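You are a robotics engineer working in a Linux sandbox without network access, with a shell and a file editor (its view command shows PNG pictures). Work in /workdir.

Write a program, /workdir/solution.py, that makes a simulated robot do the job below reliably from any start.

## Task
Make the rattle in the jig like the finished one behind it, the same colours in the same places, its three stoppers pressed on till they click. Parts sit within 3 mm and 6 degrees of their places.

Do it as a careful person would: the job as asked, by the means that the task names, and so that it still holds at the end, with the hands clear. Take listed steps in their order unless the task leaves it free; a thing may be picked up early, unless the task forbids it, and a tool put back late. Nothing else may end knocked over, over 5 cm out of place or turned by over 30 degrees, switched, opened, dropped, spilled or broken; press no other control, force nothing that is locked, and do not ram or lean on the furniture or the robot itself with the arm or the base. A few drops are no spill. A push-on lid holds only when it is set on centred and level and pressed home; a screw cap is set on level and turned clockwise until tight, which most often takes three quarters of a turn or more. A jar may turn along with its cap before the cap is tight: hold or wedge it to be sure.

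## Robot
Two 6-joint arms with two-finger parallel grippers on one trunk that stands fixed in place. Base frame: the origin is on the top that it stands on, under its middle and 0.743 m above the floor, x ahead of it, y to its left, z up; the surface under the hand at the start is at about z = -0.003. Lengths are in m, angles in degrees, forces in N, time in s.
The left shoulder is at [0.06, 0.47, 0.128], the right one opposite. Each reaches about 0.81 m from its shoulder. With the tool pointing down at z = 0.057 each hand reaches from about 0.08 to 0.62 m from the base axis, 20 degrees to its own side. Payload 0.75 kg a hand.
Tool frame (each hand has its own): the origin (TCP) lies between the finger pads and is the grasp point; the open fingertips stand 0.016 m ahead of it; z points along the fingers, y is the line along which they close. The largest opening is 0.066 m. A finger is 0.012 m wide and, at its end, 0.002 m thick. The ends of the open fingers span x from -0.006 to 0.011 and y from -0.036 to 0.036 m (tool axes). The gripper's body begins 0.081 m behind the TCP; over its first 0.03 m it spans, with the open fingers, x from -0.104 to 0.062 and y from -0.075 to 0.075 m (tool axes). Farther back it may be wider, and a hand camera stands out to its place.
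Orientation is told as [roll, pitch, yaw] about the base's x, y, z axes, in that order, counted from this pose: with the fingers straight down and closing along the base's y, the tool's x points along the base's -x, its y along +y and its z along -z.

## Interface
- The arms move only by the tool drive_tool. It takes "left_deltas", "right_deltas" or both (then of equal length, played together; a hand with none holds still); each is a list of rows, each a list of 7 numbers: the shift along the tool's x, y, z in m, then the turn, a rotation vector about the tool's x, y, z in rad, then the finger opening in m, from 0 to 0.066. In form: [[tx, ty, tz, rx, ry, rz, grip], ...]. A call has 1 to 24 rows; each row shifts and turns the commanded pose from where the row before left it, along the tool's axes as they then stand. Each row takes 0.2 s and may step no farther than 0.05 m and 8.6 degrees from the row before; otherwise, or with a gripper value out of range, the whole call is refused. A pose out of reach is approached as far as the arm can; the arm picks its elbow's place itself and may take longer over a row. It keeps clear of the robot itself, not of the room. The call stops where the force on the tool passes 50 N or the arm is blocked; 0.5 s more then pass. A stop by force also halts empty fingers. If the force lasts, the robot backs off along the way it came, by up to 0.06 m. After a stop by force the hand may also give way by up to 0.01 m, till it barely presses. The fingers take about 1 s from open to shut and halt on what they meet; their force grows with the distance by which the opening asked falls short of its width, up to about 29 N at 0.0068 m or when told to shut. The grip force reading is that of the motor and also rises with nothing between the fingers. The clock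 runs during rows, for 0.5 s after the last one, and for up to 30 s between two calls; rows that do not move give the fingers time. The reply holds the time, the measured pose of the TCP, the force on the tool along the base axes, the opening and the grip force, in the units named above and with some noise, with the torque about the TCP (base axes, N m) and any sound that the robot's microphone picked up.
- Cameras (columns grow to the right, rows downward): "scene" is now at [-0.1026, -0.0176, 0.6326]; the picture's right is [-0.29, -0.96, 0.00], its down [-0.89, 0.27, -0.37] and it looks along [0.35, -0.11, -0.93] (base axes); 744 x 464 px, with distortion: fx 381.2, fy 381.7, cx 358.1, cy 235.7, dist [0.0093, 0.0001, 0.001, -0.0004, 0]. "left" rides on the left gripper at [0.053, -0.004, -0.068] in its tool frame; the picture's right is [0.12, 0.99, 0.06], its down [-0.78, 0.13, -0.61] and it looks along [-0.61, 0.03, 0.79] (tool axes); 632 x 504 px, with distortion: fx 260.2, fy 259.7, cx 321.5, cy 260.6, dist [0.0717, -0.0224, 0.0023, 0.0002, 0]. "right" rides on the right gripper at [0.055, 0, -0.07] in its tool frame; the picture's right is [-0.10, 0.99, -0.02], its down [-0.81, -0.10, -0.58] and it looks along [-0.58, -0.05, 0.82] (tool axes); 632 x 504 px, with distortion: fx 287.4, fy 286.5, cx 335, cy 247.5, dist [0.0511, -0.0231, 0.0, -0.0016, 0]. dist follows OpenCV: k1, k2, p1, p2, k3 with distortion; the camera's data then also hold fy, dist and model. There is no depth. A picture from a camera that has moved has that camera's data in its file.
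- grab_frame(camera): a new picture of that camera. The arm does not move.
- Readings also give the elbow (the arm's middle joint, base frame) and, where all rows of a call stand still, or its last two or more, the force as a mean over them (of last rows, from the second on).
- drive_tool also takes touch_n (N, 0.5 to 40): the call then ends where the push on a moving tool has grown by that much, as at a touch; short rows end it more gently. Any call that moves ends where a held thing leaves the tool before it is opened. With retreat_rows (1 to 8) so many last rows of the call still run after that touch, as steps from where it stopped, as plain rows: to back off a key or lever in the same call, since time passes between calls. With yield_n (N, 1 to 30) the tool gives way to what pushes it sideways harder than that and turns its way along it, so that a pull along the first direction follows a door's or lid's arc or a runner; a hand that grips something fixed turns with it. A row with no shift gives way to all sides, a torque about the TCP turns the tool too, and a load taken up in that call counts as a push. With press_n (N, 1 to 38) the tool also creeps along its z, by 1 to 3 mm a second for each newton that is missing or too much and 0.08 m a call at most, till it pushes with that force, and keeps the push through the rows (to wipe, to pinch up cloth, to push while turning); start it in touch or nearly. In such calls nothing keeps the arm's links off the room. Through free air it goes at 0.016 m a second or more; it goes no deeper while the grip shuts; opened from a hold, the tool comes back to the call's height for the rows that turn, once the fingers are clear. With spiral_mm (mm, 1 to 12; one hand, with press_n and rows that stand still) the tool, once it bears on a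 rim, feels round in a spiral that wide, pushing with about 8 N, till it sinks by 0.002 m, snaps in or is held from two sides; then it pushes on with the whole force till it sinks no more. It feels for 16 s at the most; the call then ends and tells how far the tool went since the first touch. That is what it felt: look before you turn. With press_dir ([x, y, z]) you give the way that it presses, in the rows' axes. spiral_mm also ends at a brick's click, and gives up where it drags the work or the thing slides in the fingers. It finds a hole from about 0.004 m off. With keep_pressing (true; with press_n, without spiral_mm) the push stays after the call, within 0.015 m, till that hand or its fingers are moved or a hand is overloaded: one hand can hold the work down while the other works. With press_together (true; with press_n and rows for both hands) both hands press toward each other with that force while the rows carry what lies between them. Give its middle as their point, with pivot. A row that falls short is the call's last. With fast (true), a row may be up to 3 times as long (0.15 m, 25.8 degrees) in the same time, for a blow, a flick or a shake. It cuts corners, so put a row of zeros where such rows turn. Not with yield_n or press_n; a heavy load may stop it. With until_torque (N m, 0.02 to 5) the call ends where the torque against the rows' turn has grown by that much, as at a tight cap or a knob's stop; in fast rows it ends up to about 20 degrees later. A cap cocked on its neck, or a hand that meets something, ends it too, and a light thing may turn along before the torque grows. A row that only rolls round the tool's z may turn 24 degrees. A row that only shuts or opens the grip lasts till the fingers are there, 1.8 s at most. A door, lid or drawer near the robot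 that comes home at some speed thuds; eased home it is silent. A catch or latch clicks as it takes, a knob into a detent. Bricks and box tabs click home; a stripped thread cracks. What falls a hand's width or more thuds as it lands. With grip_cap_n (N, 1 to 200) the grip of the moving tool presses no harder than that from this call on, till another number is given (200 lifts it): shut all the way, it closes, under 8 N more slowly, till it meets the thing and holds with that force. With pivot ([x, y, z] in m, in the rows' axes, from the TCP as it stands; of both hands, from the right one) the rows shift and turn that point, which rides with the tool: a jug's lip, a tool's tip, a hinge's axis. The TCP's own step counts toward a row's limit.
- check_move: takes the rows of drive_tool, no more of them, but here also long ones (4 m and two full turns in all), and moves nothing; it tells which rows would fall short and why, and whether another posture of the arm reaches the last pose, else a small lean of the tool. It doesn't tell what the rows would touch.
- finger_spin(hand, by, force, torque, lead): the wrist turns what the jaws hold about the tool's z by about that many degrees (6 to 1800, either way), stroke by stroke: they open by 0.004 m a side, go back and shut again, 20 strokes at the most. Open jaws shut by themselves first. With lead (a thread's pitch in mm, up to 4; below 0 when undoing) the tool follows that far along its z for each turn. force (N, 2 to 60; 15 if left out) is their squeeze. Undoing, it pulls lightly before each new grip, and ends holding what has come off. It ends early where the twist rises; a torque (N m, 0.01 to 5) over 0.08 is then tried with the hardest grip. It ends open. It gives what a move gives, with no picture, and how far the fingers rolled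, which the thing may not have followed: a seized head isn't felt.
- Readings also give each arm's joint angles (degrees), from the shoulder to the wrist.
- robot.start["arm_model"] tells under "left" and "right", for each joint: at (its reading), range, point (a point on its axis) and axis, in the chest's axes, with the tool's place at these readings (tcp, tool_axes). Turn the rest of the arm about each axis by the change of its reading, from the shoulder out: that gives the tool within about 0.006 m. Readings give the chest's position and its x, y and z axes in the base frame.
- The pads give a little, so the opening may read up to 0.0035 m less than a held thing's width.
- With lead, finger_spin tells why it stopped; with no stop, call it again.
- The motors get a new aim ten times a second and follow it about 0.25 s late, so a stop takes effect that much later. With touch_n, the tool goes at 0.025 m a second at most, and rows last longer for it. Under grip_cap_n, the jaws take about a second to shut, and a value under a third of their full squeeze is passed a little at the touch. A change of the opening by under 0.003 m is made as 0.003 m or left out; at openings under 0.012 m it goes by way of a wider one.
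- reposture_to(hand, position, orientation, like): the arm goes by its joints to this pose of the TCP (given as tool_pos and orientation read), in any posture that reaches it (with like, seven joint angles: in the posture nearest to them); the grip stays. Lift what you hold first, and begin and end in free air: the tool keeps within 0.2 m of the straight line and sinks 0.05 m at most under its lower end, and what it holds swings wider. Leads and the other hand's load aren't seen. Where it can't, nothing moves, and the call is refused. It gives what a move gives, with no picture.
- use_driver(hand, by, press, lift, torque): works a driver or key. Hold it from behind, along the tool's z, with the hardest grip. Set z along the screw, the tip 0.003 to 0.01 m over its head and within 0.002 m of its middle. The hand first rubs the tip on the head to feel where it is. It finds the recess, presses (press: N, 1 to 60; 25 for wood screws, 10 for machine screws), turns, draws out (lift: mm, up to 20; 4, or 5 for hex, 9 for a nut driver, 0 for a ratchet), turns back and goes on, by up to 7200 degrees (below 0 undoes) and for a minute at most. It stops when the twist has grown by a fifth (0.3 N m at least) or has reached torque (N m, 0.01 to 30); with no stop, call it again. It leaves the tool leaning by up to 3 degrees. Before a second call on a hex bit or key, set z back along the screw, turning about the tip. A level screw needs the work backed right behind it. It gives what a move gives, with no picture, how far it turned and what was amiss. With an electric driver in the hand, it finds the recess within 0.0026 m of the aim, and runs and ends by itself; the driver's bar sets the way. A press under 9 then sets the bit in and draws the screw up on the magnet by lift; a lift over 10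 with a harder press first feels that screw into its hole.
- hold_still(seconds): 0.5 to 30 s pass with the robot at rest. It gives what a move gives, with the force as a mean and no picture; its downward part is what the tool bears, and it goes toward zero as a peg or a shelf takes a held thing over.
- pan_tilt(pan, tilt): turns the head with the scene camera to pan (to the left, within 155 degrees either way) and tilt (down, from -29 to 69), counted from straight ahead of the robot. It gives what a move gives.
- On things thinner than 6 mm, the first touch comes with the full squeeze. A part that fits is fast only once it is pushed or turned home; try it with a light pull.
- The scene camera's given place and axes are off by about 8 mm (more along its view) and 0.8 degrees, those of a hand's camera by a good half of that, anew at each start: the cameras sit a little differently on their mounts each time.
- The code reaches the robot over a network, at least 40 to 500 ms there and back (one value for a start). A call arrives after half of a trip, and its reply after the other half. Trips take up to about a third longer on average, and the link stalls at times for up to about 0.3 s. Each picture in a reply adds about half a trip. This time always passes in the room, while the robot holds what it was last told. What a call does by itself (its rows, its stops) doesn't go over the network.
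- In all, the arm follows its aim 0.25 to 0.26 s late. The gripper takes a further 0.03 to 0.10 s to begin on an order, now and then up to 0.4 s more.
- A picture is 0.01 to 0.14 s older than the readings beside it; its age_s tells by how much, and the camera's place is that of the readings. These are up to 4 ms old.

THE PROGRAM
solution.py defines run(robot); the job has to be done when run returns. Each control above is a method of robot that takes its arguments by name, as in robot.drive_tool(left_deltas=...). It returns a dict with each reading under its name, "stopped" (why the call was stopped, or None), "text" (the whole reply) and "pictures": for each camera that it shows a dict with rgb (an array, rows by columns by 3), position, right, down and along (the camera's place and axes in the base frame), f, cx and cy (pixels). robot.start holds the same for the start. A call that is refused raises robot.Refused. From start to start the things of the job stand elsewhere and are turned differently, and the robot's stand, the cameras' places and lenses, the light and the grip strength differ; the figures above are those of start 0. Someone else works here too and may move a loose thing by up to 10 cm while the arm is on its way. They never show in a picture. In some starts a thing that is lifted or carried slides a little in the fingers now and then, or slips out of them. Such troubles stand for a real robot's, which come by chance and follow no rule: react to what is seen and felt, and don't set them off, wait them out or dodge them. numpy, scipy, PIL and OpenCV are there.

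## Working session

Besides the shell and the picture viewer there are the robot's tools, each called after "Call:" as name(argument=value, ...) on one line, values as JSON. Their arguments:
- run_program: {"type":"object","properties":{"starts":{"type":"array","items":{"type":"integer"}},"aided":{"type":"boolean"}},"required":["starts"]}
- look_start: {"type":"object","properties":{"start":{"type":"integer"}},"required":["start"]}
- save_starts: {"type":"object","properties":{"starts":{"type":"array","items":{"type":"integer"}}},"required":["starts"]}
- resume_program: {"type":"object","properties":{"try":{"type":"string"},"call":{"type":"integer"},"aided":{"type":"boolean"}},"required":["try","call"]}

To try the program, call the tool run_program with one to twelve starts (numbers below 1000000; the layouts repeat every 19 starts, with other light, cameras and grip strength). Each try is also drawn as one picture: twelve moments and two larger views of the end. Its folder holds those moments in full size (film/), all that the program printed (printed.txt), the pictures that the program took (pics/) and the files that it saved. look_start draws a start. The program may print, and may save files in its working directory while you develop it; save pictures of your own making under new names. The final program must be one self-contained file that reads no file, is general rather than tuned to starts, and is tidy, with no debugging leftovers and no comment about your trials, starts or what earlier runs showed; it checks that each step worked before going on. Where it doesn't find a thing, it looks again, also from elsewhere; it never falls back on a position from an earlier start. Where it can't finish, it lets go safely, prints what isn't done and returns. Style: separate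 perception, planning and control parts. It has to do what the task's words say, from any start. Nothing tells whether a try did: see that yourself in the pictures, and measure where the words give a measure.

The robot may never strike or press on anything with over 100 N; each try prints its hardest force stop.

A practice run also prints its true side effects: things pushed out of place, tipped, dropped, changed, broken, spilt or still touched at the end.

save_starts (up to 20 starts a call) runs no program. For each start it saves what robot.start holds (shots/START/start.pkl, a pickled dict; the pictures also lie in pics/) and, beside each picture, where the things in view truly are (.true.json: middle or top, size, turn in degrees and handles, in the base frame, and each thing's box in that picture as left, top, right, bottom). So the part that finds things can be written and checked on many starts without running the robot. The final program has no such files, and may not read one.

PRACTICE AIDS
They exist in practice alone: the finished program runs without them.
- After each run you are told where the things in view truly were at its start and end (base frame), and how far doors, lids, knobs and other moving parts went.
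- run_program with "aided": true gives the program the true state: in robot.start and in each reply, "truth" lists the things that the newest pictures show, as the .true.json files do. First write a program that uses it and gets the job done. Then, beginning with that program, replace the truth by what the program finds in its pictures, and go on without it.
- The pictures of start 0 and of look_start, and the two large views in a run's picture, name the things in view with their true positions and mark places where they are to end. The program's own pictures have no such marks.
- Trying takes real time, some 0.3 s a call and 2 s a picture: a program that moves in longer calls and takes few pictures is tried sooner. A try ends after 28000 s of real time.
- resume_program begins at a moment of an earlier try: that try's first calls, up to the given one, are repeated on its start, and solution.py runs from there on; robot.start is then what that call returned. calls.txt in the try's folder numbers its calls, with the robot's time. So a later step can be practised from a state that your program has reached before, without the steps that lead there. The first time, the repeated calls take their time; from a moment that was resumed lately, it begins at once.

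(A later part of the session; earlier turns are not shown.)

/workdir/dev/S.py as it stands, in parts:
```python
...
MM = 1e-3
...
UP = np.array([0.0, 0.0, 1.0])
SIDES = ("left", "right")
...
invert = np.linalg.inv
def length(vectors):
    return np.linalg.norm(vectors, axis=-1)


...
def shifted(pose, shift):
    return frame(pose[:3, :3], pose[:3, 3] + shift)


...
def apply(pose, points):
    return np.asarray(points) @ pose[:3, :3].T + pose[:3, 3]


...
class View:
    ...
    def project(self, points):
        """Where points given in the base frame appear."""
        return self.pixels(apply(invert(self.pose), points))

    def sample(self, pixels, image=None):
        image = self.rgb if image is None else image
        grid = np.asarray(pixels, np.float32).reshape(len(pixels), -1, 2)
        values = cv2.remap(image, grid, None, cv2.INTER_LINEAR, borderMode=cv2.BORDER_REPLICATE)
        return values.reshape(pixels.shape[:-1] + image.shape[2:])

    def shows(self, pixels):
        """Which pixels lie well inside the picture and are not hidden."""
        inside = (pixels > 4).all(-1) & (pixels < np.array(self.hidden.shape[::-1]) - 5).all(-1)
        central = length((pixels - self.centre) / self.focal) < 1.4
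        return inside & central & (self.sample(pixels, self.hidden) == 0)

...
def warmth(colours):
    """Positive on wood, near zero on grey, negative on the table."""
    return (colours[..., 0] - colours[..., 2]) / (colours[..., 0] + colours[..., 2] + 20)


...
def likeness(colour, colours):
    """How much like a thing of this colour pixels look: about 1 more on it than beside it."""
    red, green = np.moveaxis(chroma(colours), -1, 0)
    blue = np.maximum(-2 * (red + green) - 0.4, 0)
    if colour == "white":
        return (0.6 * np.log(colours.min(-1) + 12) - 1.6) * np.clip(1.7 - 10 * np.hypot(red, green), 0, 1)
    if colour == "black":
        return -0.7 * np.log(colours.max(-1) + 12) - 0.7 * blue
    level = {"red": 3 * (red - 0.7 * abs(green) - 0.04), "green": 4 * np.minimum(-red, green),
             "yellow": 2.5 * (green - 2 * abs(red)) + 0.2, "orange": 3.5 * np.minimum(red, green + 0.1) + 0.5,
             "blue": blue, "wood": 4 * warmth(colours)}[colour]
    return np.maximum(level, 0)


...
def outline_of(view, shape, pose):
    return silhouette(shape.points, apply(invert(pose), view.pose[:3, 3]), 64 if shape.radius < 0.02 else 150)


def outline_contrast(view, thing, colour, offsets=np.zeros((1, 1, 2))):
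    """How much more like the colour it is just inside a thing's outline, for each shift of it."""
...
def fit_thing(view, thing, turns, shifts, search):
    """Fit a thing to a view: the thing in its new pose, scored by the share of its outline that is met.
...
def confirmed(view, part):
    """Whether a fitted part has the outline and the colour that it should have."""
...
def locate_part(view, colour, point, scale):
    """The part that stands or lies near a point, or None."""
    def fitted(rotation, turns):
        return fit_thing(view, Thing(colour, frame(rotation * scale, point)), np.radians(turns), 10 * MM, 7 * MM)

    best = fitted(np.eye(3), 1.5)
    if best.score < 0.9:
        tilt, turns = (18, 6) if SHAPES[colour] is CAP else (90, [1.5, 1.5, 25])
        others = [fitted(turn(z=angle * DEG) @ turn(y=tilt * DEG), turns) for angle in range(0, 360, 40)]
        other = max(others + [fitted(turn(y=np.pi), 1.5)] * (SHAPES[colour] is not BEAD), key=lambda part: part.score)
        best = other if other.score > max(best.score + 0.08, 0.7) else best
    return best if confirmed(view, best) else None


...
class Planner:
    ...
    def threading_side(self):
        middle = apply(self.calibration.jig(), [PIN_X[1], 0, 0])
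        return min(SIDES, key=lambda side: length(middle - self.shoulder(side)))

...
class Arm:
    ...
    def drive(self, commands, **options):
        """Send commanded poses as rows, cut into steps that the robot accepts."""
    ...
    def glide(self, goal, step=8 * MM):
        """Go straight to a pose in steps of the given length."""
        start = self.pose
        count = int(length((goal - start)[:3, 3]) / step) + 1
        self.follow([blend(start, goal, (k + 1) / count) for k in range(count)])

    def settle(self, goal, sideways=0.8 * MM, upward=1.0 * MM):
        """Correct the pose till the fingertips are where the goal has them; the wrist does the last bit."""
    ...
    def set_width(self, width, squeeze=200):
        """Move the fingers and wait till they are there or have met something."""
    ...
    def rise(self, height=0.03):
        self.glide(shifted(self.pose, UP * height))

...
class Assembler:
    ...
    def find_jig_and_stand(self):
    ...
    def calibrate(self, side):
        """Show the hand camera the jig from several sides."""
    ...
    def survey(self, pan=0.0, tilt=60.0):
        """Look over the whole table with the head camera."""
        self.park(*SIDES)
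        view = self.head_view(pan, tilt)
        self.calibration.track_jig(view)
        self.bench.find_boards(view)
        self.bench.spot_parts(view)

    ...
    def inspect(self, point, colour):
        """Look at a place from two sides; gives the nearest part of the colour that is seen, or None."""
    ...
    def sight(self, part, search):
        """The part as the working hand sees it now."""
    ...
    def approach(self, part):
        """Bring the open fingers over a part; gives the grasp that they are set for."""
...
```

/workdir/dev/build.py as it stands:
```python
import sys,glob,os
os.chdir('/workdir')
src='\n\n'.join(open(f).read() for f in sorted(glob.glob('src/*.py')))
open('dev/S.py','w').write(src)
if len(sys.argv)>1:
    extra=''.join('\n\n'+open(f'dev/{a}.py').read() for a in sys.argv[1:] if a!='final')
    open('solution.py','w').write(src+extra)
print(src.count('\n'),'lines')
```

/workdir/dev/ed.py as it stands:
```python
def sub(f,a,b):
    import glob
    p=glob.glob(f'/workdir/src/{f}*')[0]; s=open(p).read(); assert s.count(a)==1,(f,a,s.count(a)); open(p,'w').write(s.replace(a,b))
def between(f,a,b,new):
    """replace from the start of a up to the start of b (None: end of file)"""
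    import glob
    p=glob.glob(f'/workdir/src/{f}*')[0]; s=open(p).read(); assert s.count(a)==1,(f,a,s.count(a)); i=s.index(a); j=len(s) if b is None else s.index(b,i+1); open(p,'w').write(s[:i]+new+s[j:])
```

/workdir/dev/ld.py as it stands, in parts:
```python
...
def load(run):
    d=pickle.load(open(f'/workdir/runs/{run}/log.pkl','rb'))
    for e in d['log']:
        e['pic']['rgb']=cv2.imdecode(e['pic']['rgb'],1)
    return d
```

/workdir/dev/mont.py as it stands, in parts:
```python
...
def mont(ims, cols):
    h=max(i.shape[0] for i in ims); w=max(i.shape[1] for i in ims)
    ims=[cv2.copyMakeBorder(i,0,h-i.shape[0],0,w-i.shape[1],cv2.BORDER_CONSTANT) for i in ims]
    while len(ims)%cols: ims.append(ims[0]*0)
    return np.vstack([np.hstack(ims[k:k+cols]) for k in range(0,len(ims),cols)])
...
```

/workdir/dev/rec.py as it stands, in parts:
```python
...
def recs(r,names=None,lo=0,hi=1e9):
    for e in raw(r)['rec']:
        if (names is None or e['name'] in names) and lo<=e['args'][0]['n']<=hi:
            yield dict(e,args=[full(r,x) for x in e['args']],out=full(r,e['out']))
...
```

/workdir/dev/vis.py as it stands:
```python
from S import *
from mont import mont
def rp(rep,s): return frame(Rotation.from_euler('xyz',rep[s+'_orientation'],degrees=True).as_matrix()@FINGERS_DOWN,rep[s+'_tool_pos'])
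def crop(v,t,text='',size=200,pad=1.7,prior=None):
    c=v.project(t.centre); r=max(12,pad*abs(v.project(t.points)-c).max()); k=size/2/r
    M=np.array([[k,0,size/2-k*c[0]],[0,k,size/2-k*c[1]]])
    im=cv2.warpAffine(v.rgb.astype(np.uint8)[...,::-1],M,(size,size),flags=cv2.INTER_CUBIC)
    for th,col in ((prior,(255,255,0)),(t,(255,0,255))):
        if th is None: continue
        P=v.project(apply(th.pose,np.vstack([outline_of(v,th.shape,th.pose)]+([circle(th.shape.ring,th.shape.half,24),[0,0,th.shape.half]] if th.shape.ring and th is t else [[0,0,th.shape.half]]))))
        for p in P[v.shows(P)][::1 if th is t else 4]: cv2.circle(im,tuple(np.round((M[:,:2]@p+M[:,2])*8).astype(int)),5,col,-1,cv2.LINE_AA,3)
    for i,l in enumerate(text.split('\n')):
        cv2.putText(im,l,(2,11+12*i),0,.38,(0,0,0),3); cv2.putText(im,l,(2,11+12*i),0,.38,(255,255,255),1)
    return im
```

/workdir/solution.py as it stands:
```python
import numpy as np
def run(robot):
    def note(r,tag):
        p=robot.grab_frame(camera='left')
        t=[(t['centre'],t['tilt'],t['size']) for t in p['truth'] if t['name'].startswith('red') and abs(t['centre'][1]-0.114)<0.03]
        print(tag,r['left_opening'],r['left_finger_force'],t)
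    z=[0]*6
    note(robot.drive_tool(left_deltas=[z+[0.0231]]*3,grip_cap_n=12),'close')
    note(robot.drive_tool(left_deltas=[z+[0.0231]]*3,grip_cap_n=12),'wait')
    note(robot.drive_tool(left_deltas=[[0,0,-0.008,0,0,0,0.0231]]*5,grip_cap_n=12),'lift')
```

View /workdir/dev/v.png

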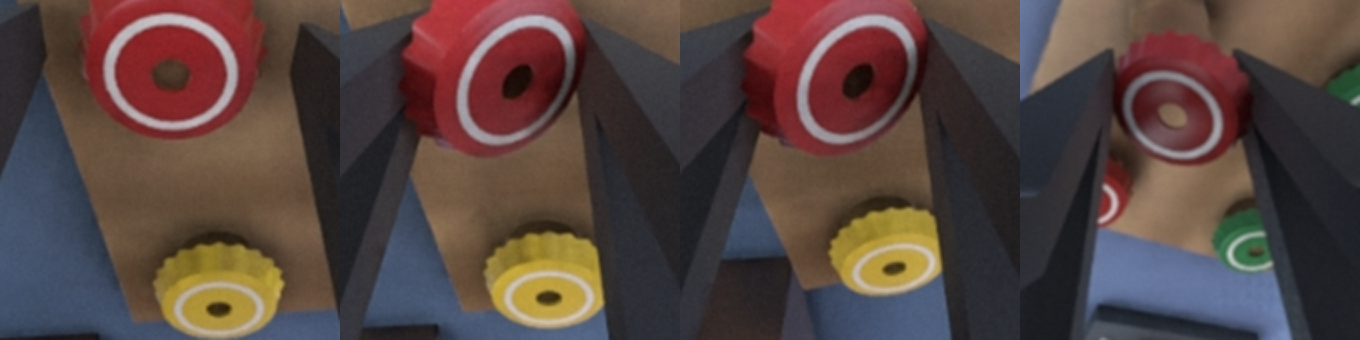

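```bash
cd /workdir; cat > dev/exp5.py <<'E'
def _assemble(self):
    self.find_jig_and_stand(); side = [s for s in SIDES if s != self.planner.threading_side()][0]; self.calibrate(side); self.survey()
    reds = [np.array(t['centre']) for t in self.robot.grab_frame(camera='scene')['truth'] if t['name'].startswith('red')]
    out = []
    for which, trials in ((0, list(itertools.product((12, 6, 3), (8, 5, 11), (0, 1.5, -1.5)))), (1, list(itertools.product((12, 3), (8,), (0, 2, -2))))):
        part = self.inspect(reds[which], 'red'); arm = self.arm; grasp = self.approach(part); near = part
        tr = lambda: min((t for t in arm.reply['truth'] if t['name'].startswith('red')), key=lambda t: length(t['centre'] - reds[which]))
        for force, depth, off in trials:
          try:
            near = self.sight(near, 8 * MM)
            pose = shifted(grasp.pose, near.centre - part.centre + UP * (8 - depth) * MM + grasp.pose[:3, 1] * off * MM)
            arm.settle(shifted(pose, UP * 15 * MM), 1 * MM, 3 * MM); arm.glide(pose, 4 * MM); arm.settle(pose, 0.8 * MM, 1.2 * MM)
            rel = apply(invert(arm.pose), self.sight(near, 4 * MM).centre) * 1e3
            arm.set_width(2 * part.radius - 7 * MM, force); t = tr()
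            line = f'red{which} F{force} d{depth} rel {rel[0]-2.75:.1f} {rel[1]:.1f} {16-rel[2]:.1f} w{arm.opening*1e3:.1f}/{arm.reply[side+"_finger_force"]:.0f} tilt{t["tilt"]} z{t["centre"][2]*1e3:.0f}'
            if t['tilt'] < 15:
                arm.glide(shifted(arm.pose, UP * 5 * MM), 3 * MM); arm.drive([arm.command] * 24); t = tr()
                line += f' | w{arm.opening*1e3:.1f} tilt{t["tilt"]} z{t["centre"][2]*1e3:.0f}'
                arm.glide(shifted(arm.pose, -UP * 4 * MM), 3 * MM)
            arm.set_width(grasp.opening); arm.rise(0.018)
          except Mishap as e: out.append(str(e)); break
          out.append(line); open('out.txt', 'w').write(f's {self.calibration.scale:.3f}\n' + '\n'.join(out) + '\n')
Assembler.assemble = _assemble
E
python3 - <<'E'
import sys; sys.path.insert(0,'dev')
from ed import *
sub('34','return (0.6 * np.log(colours.min(-1) + 12) - 1.6) * np.clip(1.7 - 10 * np.hypot(red, green), 0, 1)','return 0.7 * np.log(colours.min(-1) + 12) - 1.2 * np.maximum(red + green, 0)')
sub('34','return best if confirmed(view, best) else None','return best if confirmed(view, best) and best.score + outline_contrast(view, best, colour)[0] > 1.08 else None')
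E
python3 dev/build.py dbg exp5; for s in 0 1 10 13 14; do echo $s $(grep -E '>pick|!!' runs/013_start$s/log.txt | sed -E 's/ *>pick <([a-z]+) \[ *([-0-9]+)[.0-9]* +([-0-9]+).*/\1(\2,\3)/; s/!! ([a-z_]+).*/!\1/' | head -24); done
```

```text
1621 lines
0 >pick <red [135.6 270.1 21.3] ax[ 0.3 -0.6 57.3] q2.98> >pick <red [129.4 4. 2.2] ax[ 0.9 1. 57.3] q2.93> !pick >pick <red [124. 6. 2.8] ax[ 0.4 2.5 57.2] q2.75> !pick >pick <red [126.1 1.9 3.1] ax[ 0.7 1. 57.3] q2.94> !check_held >pick <red [124.6 6.3 3.2] ax[ 0.4 3. 57.2] q2.71> !pick >pick <red [110.2 -63.4 1.9] ax[ 0.6 0.9 57.3] q2.80> !go >pick <red [110.2 -63.5 2.2] ax[-0.1 0.6 57.3] q2.89> !pick >pick <red [111.1 -65.3 0.2] ax[ 0.5 0.7 57.3] q2.91> !pick >pick <red [111.3 -65.5 1.9] ax[-0.3 0.5 57.3] q2.83> !go >pick <red [111.2 -65.4 2.3] ax[-0.1 0.8 57.3] q2.91> !pick !mount
1 >pick <red [151.3 204. 16.2] ax[ 0.7 -0.5 57.3] q2.99> >pick <red [116.4 2.4 -2.6] ax[-0.4 0.5 57.3] q3.00> !pick >pick <red [116.4 2.4 -2.2] ax[-0.1 0.5 57.3] q3.00> !check_held >pick <red [116.8 1.7 -2.2] ax[-0.4 0.4 57.3] q3.00> >pick <green [207.7 135.1 15.9] ax[ 0.7 -0.2 57.3] q3.00> >pick <green [120. 1.5 -2.9] ax[ 0.5 0.9 57.3] q2.91> >pick <yellow [219.4 256.6 16.8] ax[ 0.4 -0.4 57.3] q3.00> >pick <yellow [122.1 3.6 -3. ] ax[-1.1 0.1 57.3] q2.98> >pick <white [207. 137. 18.3] ax[-0.7 0.2 57.3] q2.67> !sight >pick <white [ 218.2 -281.1 3.7] ax[25.5 51.3 2.8] q2.92> !set_down !set_down
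10 >pick <red [ 209.8 -281.2 20.2] ax[-0.2 0.1 57.3] q3.00> >pick <red [249.6 0.5 2.1] ax[ 0.5 0.1 57.3] q3.00> !check_held >pick <red [249.3 0.5 2.3] ax[ 0. -0. 57.3] q3.00> !check_held >pick <red [249.4 0.2 2. ] ax[ 0.4 0.1 57.3] q3.00> !check_held >pick <red [257. -0. 1.8] ax[ 0.3 0.1 57.3] q3.00> !check_held >pick <red [257.2 -0.1 2.8] ax[ 0.7 0.1 57.3] q3.00> >pick <green [ 233. -334.8 20.4] ax[-0.3 0.2 57.3] q2.99> >pick <green [248.4 4.2 2.2] ax[ 0.6 -0.2 57.3] q2.95> >pick <yellow [ 184.4 -226.3 21. ] ax[-0.4 0.5 57.3] q3.00> >pick <yellow [254.6 0.7 2.3] ax[ 0.5 -0.3 57.3] q2.98> >pick <white [323.4 335.4 19.8] ax[ 0.8 -0. 57.3] q2.95> >pick <black [245. 241.9 7.1] ax[-0.2 0.1 57.3] q3.00> >pick <blue [288.1 158.4 8.8] ax[-0.7 -0.4 57.3] q3.00> >pick <yellow [ 243.6 -200.7 21.4] ax[-0.4 0.1 57.3] q3.00> >pick <yellow [251. 1. 1.8] ax[-2.1 0.1 57.3] q2.94> !sight !find
13 >pick <red [315. 315.9 21.8] ax[ 1. -0.1 57.3] q3.00> >pick <red [163.9 4.7 2.8] ax[ 0.2 1.5 57.3] q2.99> !check_held >pick <red [163.9 4.9 3. ] ax[ 0.3 1.3 57.3] q2.98> !check_held >pick <red [169.3 4.8 2.7] ax[ 0.5 1.2 57.3] q2.99> !check_held >pick <red [179. 4.8 2.8] ax[ 1.4 1.2 57.3] q2.95> !check_held >pick <red [183.7 5.8 2.8] ax[ 0.7 1.1 57.3] q2.95> !check_held >pick <red [184.1 5.2 2.8] ax[ 0.1 1.2 57.3] q2.97> !go >pick <red [158.7 0.4 2.9] ax[ 0.4 1.3 57.3] q3.00> >pick <green [329.6 254.6 21.7] ax[ 0.9 -0.3 57.3] q2.98> >pick <green [160.4 6.5 1.2] ax[ 0.5 0.7 57.3] q2.96> >pick <yellow [394.4 273.1 21.9] ax[ 1. -0.3 57.3] q3.00> >pick <yellow [158.9 5.3 1.1] ax[ 0.4 1.3 57.3] q2.98> !check_held >pick <yellow [153.1 9. 1.2] ax[ 0.3 1.1 57.3] q2.99> !check_held >pick <yellow [153.2 8.9 0.9] ax[ 0.4 1.2 57.3] q2.97> !check_held >pick <yellow [153.2 8.8 0.6] ax[ 0. 1.1 57.3] q2.98>
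14 >pick <red [281.7 249.4 21.4] ax[ 0.8 -0.2 57.3] q3.00> >pick <red [170. 0.4 0.9] ax[ 0.3 0.7 57.3] q2.97> !pick >pick <red [169.5 -0. 0.6] ax[-0.1 0.6 57.3] q2.98> !pick >pick <red [168.2 -1.4 0.5] ax[-0.1 0.7 57.3] q2.98> !pick >pick <red [168.2 -4.5 1. ] ax[-0.1 0.4 57.3] q2.98> !pick >pick <red [173.2 -9.3 0.4] ax[-0.2 0.7 57.3] q2.96> !pick >pick <red [171.8 -10.3 0.4] ax[ 0. 0.6 57.3] q2.98> !pick >pick <red [172.4 -10.8 0.1] ax[ 0. 0.7 57.3] q2.97> !pick >pick <red [171. -13.7 0.2] ax[-0.1 0.6 57.3] q2.99> !pick >pick <red [172. -13.6 0.4] ax[ 0.3 0.7 57.3] q2.96> !pick !mount
```

Call:
run_program(starts=[14,6], aided=true)

```text
start 14: the program ran to its end; ended at 192 s after 123 calls; force stops 0; side effects: rattle tops is still touched; rattle is still touched; picture: runs/019_start14/film.png
truly, at the start (base frame, m): red bottle top middle [0.344, 0.183, 0.023], turned 79.0 degrees; white bead middle [0.297, -0.365, 0.018], turned -53.0 degrees; yellow bottle top middle [0.345, 0.31, 0.023], turned 98.0 degrees; green bottle top middle [0.276, 0.185, 0.023], turned 76.0 degrees; black bead middle [0.354, -0.471, 0.006], turned 63.0 degrees; red bottle top middle [0.278, 0.249, 0.023], turned -86.0 degrees; yellow bottle top middle [0.278, 0.313, 0.023], turned -101.0 degrees; blue bead middle [0.402, -0.347, 0.006], turned 8.0 degrees; green bottle top middle [0.342, 0.248, 0.023], turned -68.0 degrees; stopper middle [0.259, -0.255, 0.006], turned -21.0 degrees; stopper middle [0.265, -0.336, 0.018], turned 34.0 degrees; stopper middle [0.293, -0.434, 0.018], turned -53.0 degrees; finished rattle middle [0.516, -0.059, 0.107], turned -86.0 degrees; bottle top board middle [0.31, 0.248, 0.011], turned -91.0 degrees; rattle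 stick middle [0.286, -0.074, 0.036], turned -86.0 degrees; bead board middle [0.247, -0.366, 0.007], turned -76.0 degrees
truly, at the end (base frame, m): red bottle top middle [0.347, 0.187, 0.023], turned 84.0 degrees; white bead middle [0.297, -0.365, 0.018], turned -53.0 degrees; yellow bottle top middle [0.349, 0.314, 0.023], turned 98.0 degrees; green bottle top middle [0.281, 0.188, 0.023], turned 76.0 degrees; black bead middle [0.354, -0.471, 0.006], turned 63.0 degrees; red bottle top middle [0.282, 0.25, 0.03], turned -82.0 degrees; yellow bottle top middle [0.283, 0.316, 0.023], turned -100.0 degrees; blue bead middle [0.402, -0.347, 0.006], turned 8.0 degrees; green bottle top middle [0.348, 0.251, 0.023], turned -68.0 degrees; stopper middle [0.259, -0.255, 0.006], turned -21.0 degrees; stopper middle [0.265, -0.336, 0.018], turned 34.0 degrees; stopper middle [0.293, -0.434, 0.018], turned -53.0 degrees; bottle top board middle [0.316, 0.252, 0.011], turned -91.0 degrees; bead board middle [0.247, -0.366, 0.007], turned -76.0 degrees; rattle stick middle [0.286, -0.074, 0.036], turned -86.0 degrees; finished rattle middle [0.516, -0.059, 0.107], turned -86.0 degrees
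calls 123 cpu 11 filled [0, 0, 0]

start 6: the program ran to its end; ended at 690 s after 494 calls; force stops 0; side effects: the hand isn't clear of rattle; picture: runs/019_start6/film.png
truly, at the start (base frame, m): red bottle top middle [0.372, 0.114, 0.022], turned -145.0 degrees; white bead middle [0.131, -0.196, 0.006], turned 153.0 degrees; yellow bottle top middle [0.423, 0.076, 0.022], turned 45.0 degrees; green bottle top middle [0.499, 0.172, 0.022], turned -141.0 degrees; black bead middle [-0.061, -0.111, 0.006], turned 134.0 degrees; red bottle top middle [0.448, 0.21, 0.022], turned 68.0 degrees; yellow bottle top middle [0.463, 0.124, 0.022], turned -115.0 degrees; blue bead middle [0.16, -0.115, 0.006], turned -174.0 degrees; green bottle top middle [0.411, 0.163, 0.022], turned 49.0 degrees; stopper middle [0.028, -0.206, 0.017], turned 61.0 degrees; stopper middle [-0.004, -0.25, 0.017], turned -67.0 degrees; stopper middle [-0.043, -0.315, 0.017], turned -123.0 degrees; finished rattle middle [0.354, -0.146, 0.106], turned -131.0 degrees; bottle top board middle [0.437, 0.143, 0.011], turned -128.0 degrees; rattle stick middle [0.18, 0.005, 0.034], turned -131.0 degrees; bead board middle [-0.018, -0.264, 0.007], turned -109.0 degrees
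truly, at the end (base frame, m): red bottle top middle [0.364, 0.102, 0.022], turned -157.0 degrees; white bead middle [0.131, -0.196, 0.006], turned 153.0 degrees; yellow bottle top middle [0.413, 0.065, 0.022], turned 46.0 degrees; green bottle top middle [0.487, 0.162, 0.022], turned -140.0 degrees; black bead middle [-0.061, -0.111, 0.006], turned 134.0 degrees; red bottle top middle [0.436, 0.199, 0.022], turned 75.0 degrees; yellow bottle top middle [0.449, 0.113, 0.022], turned -115.0 degrees; blue bead middle [0.16, -0.115, 0.006], turned -174.0 degrees; green bottle top middle [0.4, 0.152, 0.022], turned 49.0 degrees; stopper middle [0.028, -0.206, 0.017], turned 61.0 degrees; stopper middle [-0.004, -0.25, 0.017], turned -67.0 degrees; stopper middle [-0.043, -0.315, 0.017], turned -123.0 degrees; bottle top board middle [0.425, 0.132, 0.011], turned -127.0 degrees; finished rattle middle [0.354, -0.146, 0.106], turned -131.0 degrees; rattle stick middle [0.18, 0.005, 0.034], turned -131.0 degrees; bead board middle [-0.018, -0.264, 0.007], turned -109.0 degrees
calls 494 cpu 11 filled [0, 0, 0]
```

```bash
cd /workdir && paste -d'#' runs/019_start14/out.txt runs/019_start6/out.txt | sed -E 's/#red. F[0-9]+ d[0-9]+/  ##/; s/rel //g; s/tilt/t/g'
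```

```text
s 1.027#s 0.986
red0 F12 d8 0.3 0.4 8.8 w31.9/10 t0 z23 | w31.9 t1 z25  ## 0.7 0.2 8.2 w30.3/10 t0 z22 | w30.3 t0 z26
red0 F12 d8 0.4 -1.2 9.2 w31.9/10 t0 z23 | w31.9 t0 z26  ## -0.3 -1.1 9.2 w30.3/10 t0 z22 | w30.3 t0 z24
red0 F12 d8 -0.0 0.8 9.6 w31.9/10 t0 z24 | w31.9 t0 z27  ## -0.2 1.6 8.5 w25.3/10 t25 z27
red0 F12 d5 0.5 0.2 5.0 w31.6/11 t0 z23 | w31.6 t1 z26  ## -0.1 0.2 5.2 w30.3/10 t0 z22 | w30.3 t0 z26
stopped in row 3 (left hand): the held thing left the tool; the commanded pose is now the measured one  ## -0.2 -0.9 5.8 w30.3/10 t0 z22 | w30.3 t0 z27
red1 F12 d8 0.4 0.5 8.5 w30.4/10 t0 z23 | w30.4 t0 z26  ## -0.4 1.8 4.5 w29.9/10 t1 z22 | w29.9 t1 z26
  ## -0.5 0.7 12.0 w26.2/10 t19 z25
  ## -0.0 -1.8 10.9 w23.6/4 t30 z29
  ## 0.1 2.2 10.7 w29.4/10 t0 z22 | w29.4 t0 z26
  ## 0.4 0.1 8.6 w29.6/4 t0 z22 | w29.6 t0 z27
  ## 0.3 -0.6 8.4 w26.9/6 t18 z26
  ## 0.2 2.0 9.0 w29.6/4 t0 z22 | w29.6 t0 z28
  ## -0.1 0.3 5.1 w29.4/7 t1 z22 | w29.4 t1 z26
  ## -0.5 -1.0 6.1 w29.6/3 t0 z22 | w29.6 t0 z27
  ## -0.2 1.2 6.2 w29.2/6 t8 z24 | w29.2 t8 z26
  ## 0.1 0.7 12.2 w28.6/4 t23 z27
  ## -0.1 -1.9 12.0 w23.6/4 t29 z29
  ## 0.4 1.6 11.4 w27.4/7 t13 z25 | w27.4 t13 z26
  ## -0.4 0.5 9.5 w29.6/4 t0 z22 | w29.6 t0 z27
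  ## -0.7 -1.4 7.8 w29.8/3 t2 z24 | w29.8 t2 z25
  ## -0.7 2.0 9.0 w29.8/3 t0 z22 | w29.8 t0 z27
  ## -0.1 0.8 4.3 w29.8/4 t0 z22 | w29.8 t0 z25
  ## -0.5 -2.0 6.3 w29.9/4 t3 z23 | w29.9 t3 z25
  ## 0.1 1.8 6.6 w29.9/4 t0 z22 | w29.9 t0 z27
  ## -0.3 0.3 11.8 w29.6/5 t0 z22 | w29.6 t0 z24
  ## 0.8 -2.3 11.5 w32.8/4 t18 z25
  ## -0.4 2.1 12.3 w32.1/4 t25 z28
  ## -0.1 -0.3 7.9 w29.8/10 t0 z22 | w29.8 t0 z25
  ## 0.4 -1.6 8.1 w29.6/10 t0 z22 | w29.6 t0 z25
  ## 0.1 2.2 9.0 w29.4/10 t0 z22 | w29.4 t1 z24
  ## -0.2 0.1 7.6 w29.6/4 t0 z22 | w29.6 t0 z25
  ## -0.3 -1.3 9.1 w29.6/5 t0 z22 | w29.6 t0 z26
  ## 0.5 1.7 8.5 w29.8/4 t0 z22 | w29.8 t0 z25
```

```bash
cd /workdir && grep -n -B9 'left the tool' runs/019_start14/log.txt | grep -E '#|fit_thing' | sed -E 's/ +/ /g; s/^[0-9]+.//; s/(fit_thing view[0-9]+) <.*> ->/\1/' | cut -c1-210
```

```text
 #86 t140 l n1 [347.9 186.8 31.9] [-0.4, 1.1, -46.1] F [-7.5, 6.7, 1.4] w45.6>45.8/0.1 
 #87 t141 l n1 [347.6 187.1 31.8] [-0.4, 1.2, -46.4] F [-1.6, 2.0, -6.6] w45.6>45.8/0.1 
 #88 t142 l n1 [347.2 187. 33. ] [-0.4, 1.2, -46.4] F [1.1, -1.2, -8.2] w45.6>45.8/0.1 
 fit_thing view89 <red [353.4 189.9 21.8] ax[ 0.2 -0.4 57.3] q0.99> 127/128 sw0.10 0.0s
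 #90 t145 l n3 [347. 186.8 33.5] [-0.4, 1.2, -46.5] F [6.2, -6.8, 3.4] w24.6>24.4/26.2 {'grip_cap_n': 12} stopped in row 3 (left hand): the held thing left the tool; the commanded pose is now the measured one 
 #119 t187 l n1 [283.8 250.1 30.3] [-0.4, 1.3, -46.5] F [-0.3, 1.7, -6.5] w45.6>45.5/0.0 
 #120 t188 l n1 [284.4 249.7 30.3] [-0.4, 1.1, -46.4] F [-2.5, 1.1, -5.5] w45.6>45.5/0.0 
 #121 t189 l n1 [285.2 250.3 30.3] [-0.1, 1.1, -46.5] F [3.8, -4.0, -5.6] w45.6>45.5/0.0 
 fit_thing view122 <red [289.3 252.2 22.1] ax[ 0.5 -0.4 57.3] q0.98> 126/128 sw0.16 0.0s
 #123 t191 l n3 [285.5 250.8 30.4] [0.0, 1.1, -46.5] F [-3.1, 1.9, -1.4] w24.6>24.6/3.9 {'grip_cap_n': 12} stopped in row 3 (left hand): the held thing left the tool; the commanded pose is now the measured one 
```

```bash
cd /workdir/dev && cat > bad.py <<'E'
# re-run all sight/check_held/seated fits with the present code; show the worst
from rec import *
import sys,collections
ims=[]; res=collections.defaultdict(list)
for r in sys.argv[1].split(','):
  for e in recs(r,('fit_thing',)):
    if e['ctx'][-1] not in ('sight','check_held','seated'): continue
    v=e['args'][0]; n=fit_thing(*e['args']); ok=confirmed(v,n)
    rivals={c:outline_contrast(v,n,c)[0] for c in PART_COLOURS if (SHAPES[c] is CAP)==(n.shape is CAP)}; own=rivals.pop(n.colour); best=max(rivals,key=rivals.get)
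    res[n.colour].append((n.score,own,own/max(rivals[best],.01)))
    ims.append((min((n.score-.55)*2,(own-.1)*3,own/max(rivals[best],.01)-.7),crop(v,n,f"{r}#{v.n} {e['ctx'][-1][:5]}\nq{n.score:.2f} {own:.2f} {best[:3]}{rivals[best]:.2f} {'' if ok else 'NO'}",180,prior=e['args'][1])))
for c,a in res.items(): print(c,len(a),'min',np.min(a,0).round(2),'p10',np.percentile(a,10,axis=0).round(2))
ims.sort(key=lambda x:x[0]); cv2.imwrite('v.png',mont([i for _,i in ims[:int(sys.argv[2]) if len(sys.argv)>2 else 16]],8))
E
python3 bad.py 15:14,15:1,15:10,15:6
```

```text
red 86 min [ 0.9   0.4  39.58] p10 [ 0.95  0.48 47.85]
green 80 min [ 0.92  0.36 35.91] p10 [ 0.95  0.43 43.45]
yellow 80 min [ 0.91  0.23 22.56] p10 [ 0.95  0.37 36.68]
white 33 min [0.67 0.13 0.59] p10 [0.83 0.22 1.69]
black 28 min [0.59 0.28 1.07] p10 [0.86 0.33 1.42]
blue 40 min [0.7  0.1  0.56] p10 [0.89 0.16 2.7 ]
orange 73 min [0.67 0.29 1.71] p10 [ 0.83  0.34 11.45]
```

View /workdir/dev/v.png

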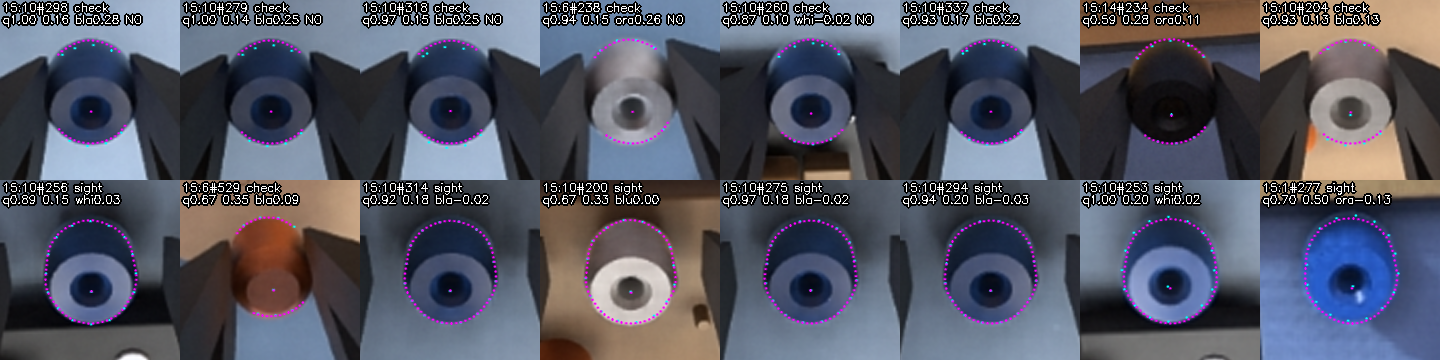

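```bash
cd /workdir/dev && cat > t19.py <<'E'
from rec import *
import sys,collections
L=pickle.load(open('layouts.pkl','rb')); D=collections.defaultdict(list)
np.set_printoptions(precision=2,suppress=True,linewidth=200)
for r in sys.argv[1].split(','):
  lay=L[int(r.split(':')[1])%19]
  for e in recs(r,('fit_thing','locate_part')):
    t=e['out']; v=e['args'][0]
    if t is None or t.shape is CAP or t.colour=='wood' or t.score<.8 or e['ctx'][-1] not in('inspect','sight'): continue
    tt=min(lay,key=lambda x:length((x['centre']-t.centre)[:2]))
    if length((tt['centre']-t.centre)[:2])>0.016 or not('bead' in tt['name'] or 'stopper' in tt['name']) or 'board' in tt['name']: continue
    px=v.project(apply(t.pose,outline_of(v,t.shape,t.pose))); c=px.mean(0)
    ins=np.vstack([c+k*(px-c) for k in (.45,.65,.85)]); ins=v.sample(ins[v.shows(ins)]) if v.shows(ins).any() else None
    if ins is None: continue
    m=np.median(ins,0); ref=np.percentile(v.rgb[::4,::4].max(-1)[v.hidden[::4,::4]==0],70)
    D[tt['name'][:5],e['ctx'][-1],r.split(':')[1]].append([warmth(m),m.max()/ref,m.min()/ref,(m[2]-m[0])/ref])
for n in ('white','black','blue ','stopp'):
  for c in ('inspect','sight'):
    print(n,c,*[f"\n   {k[2]}({len(a)}) {np.min(a,0)} {np.max(a,0)}" for k,a in D.items() if k[:2]==(n,c)] if c=='inspect' else [np.min(sum([a for k,a in D.items() if k[:2]==(n,c)],[]),0),np.max(sum([a for k,a in D.items() if k[:2]==(n,c)],[]),0)])
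E
ls ../runs | tr '\n' ' '; python3 t19.py 15:14,15:1,15:10,15:6,16:14,16:1,13:10,13:1,$(ls ../runs | grep ^012 | sed 's/012_start/12:/' | paste -sd,)
```

```text
002_start1 003_start0 004_start1 006_start14 006_start19 006_start3 006_start4 007_start14 007_start19 007_start3 007_start4 008_start12 008_start2 009_start14 009_start3 010_start13 010_start14 010_start2 010_start7 011_start14 012_start14 012_start3 012_start7 013_start0 013_start1 013_start10 013_start13 013_start14 013_start6 014_start14 015_start1 015_start10 015_start14 015_start6 016_start1 016_start14 017_start1 017_start14 018_start6 019_start14 019_start6 white inspect 
   14(14) [ 0.01  1.13  0.99 -0.14] [ 0.06  1.51  1.39 -0.04] 
   1(6) [-0.07  1.16  1.02  0.13] [-0.05  1.25  1.09  0.16] 
   10(4) [ 0.01  1.08  1.02 -0.07] [ 0.03  1.14  1.12 -0.03] 
   6(2) [-0.02  1.47  1.44  0.03] [-0.01  1.52  1.45  0.07] 
   3(2) [-0.    1.19  1.19 -0.  ] [0.  1.2 1.2 0. ] 
   7(2) [ 0.05  1.49  1.31 -0.15] [ 0.05  1.49  1.33 -0.15]
white sight [-0.08  0.59  0.5  -0.17] [0.09 1.26 1.2  0.09]
black inspect 
   14(11) [-0.11  0.23  0.17  0.02] [-0.03  0.26  0.22  0.06] 
   1(15) [-0.22  0.21  0.12  0.06] [-0.12  0.29  0.17  0.12] 
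   10(14) [-0.11  0.11  0.08 -0.01] [0.01 0.41 0.39 0.03] 
   6(1) [-0.05  0.31  0.28  0.03] [-0.05  0.31  0.28  0.03] 
   3(4) [-0.07  0.18  0.16  0.01] [-0.02  0.31  0.29  0.03] 
   7(2) [ 0.01  0.31  0.29 -0.02] [ 0.03  0.34  0.32 -0.01]
black sight [-0.17  0.17  0.14 -0.01] [0.01 0.29 0.26 0.09]
blue  inspect 
   14(32) [-0.53  0.6   0.17  0.43] [-0.46  1.15  0.31  0.85] 
   10(15) [-0.46  0.29  0.1   0.19] [-0.25  1.07  0.63  0.48] 
   6(3) [-0.52  0.72  0.19  0.53] [-0.43  1.27  0.47  0.82] 
   1(8) [-0.6   0.73  0.16  0.57] [-0.57  0.89  0.2   0.69] 
   3(2) [-0.52  0.69  0.22  0.47] [-0.47  1.1   0.32  0.78] 
   7(4) [-0.42  0.86  0.32  0.54] [-0.41  1.12  0.42  0.71]
blue  sight [-0.53  0.44  0.18  0.24] [-0.25  1.1   0.45  0.79]
stopp inspect 
   14(22) [ 0.57  1.1   0.16 -1.27] [ 0.67  1.59  0.33 -0.94] 
   1(24) [ 0.55  0.68  0.08 -1.01] [ 0.71  1.24  0.28 -0.6 ] 
   10(43) [ 0.54  0.44  0.07 -0.83] [ 0.61  1.11  0.3  -0.36] 
   6(10) [ 0.43  0.99  0.27 -0.93] [ 0.54  1.28  0.43 -0.72] 
   3(13) [ 0.55  0.85  0.09 -0.95] [ 0.76  1.24  0.32 -0.67] 
   7(5) [ 0.54  1.39  0.27 -1.2 ] [ 0.64  1.47  0.37 -1.03]
stopp sight [ 0.46  0.64  0.12 -1.05] [ 0.71  1.31  0.4  -0.5 ]
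```

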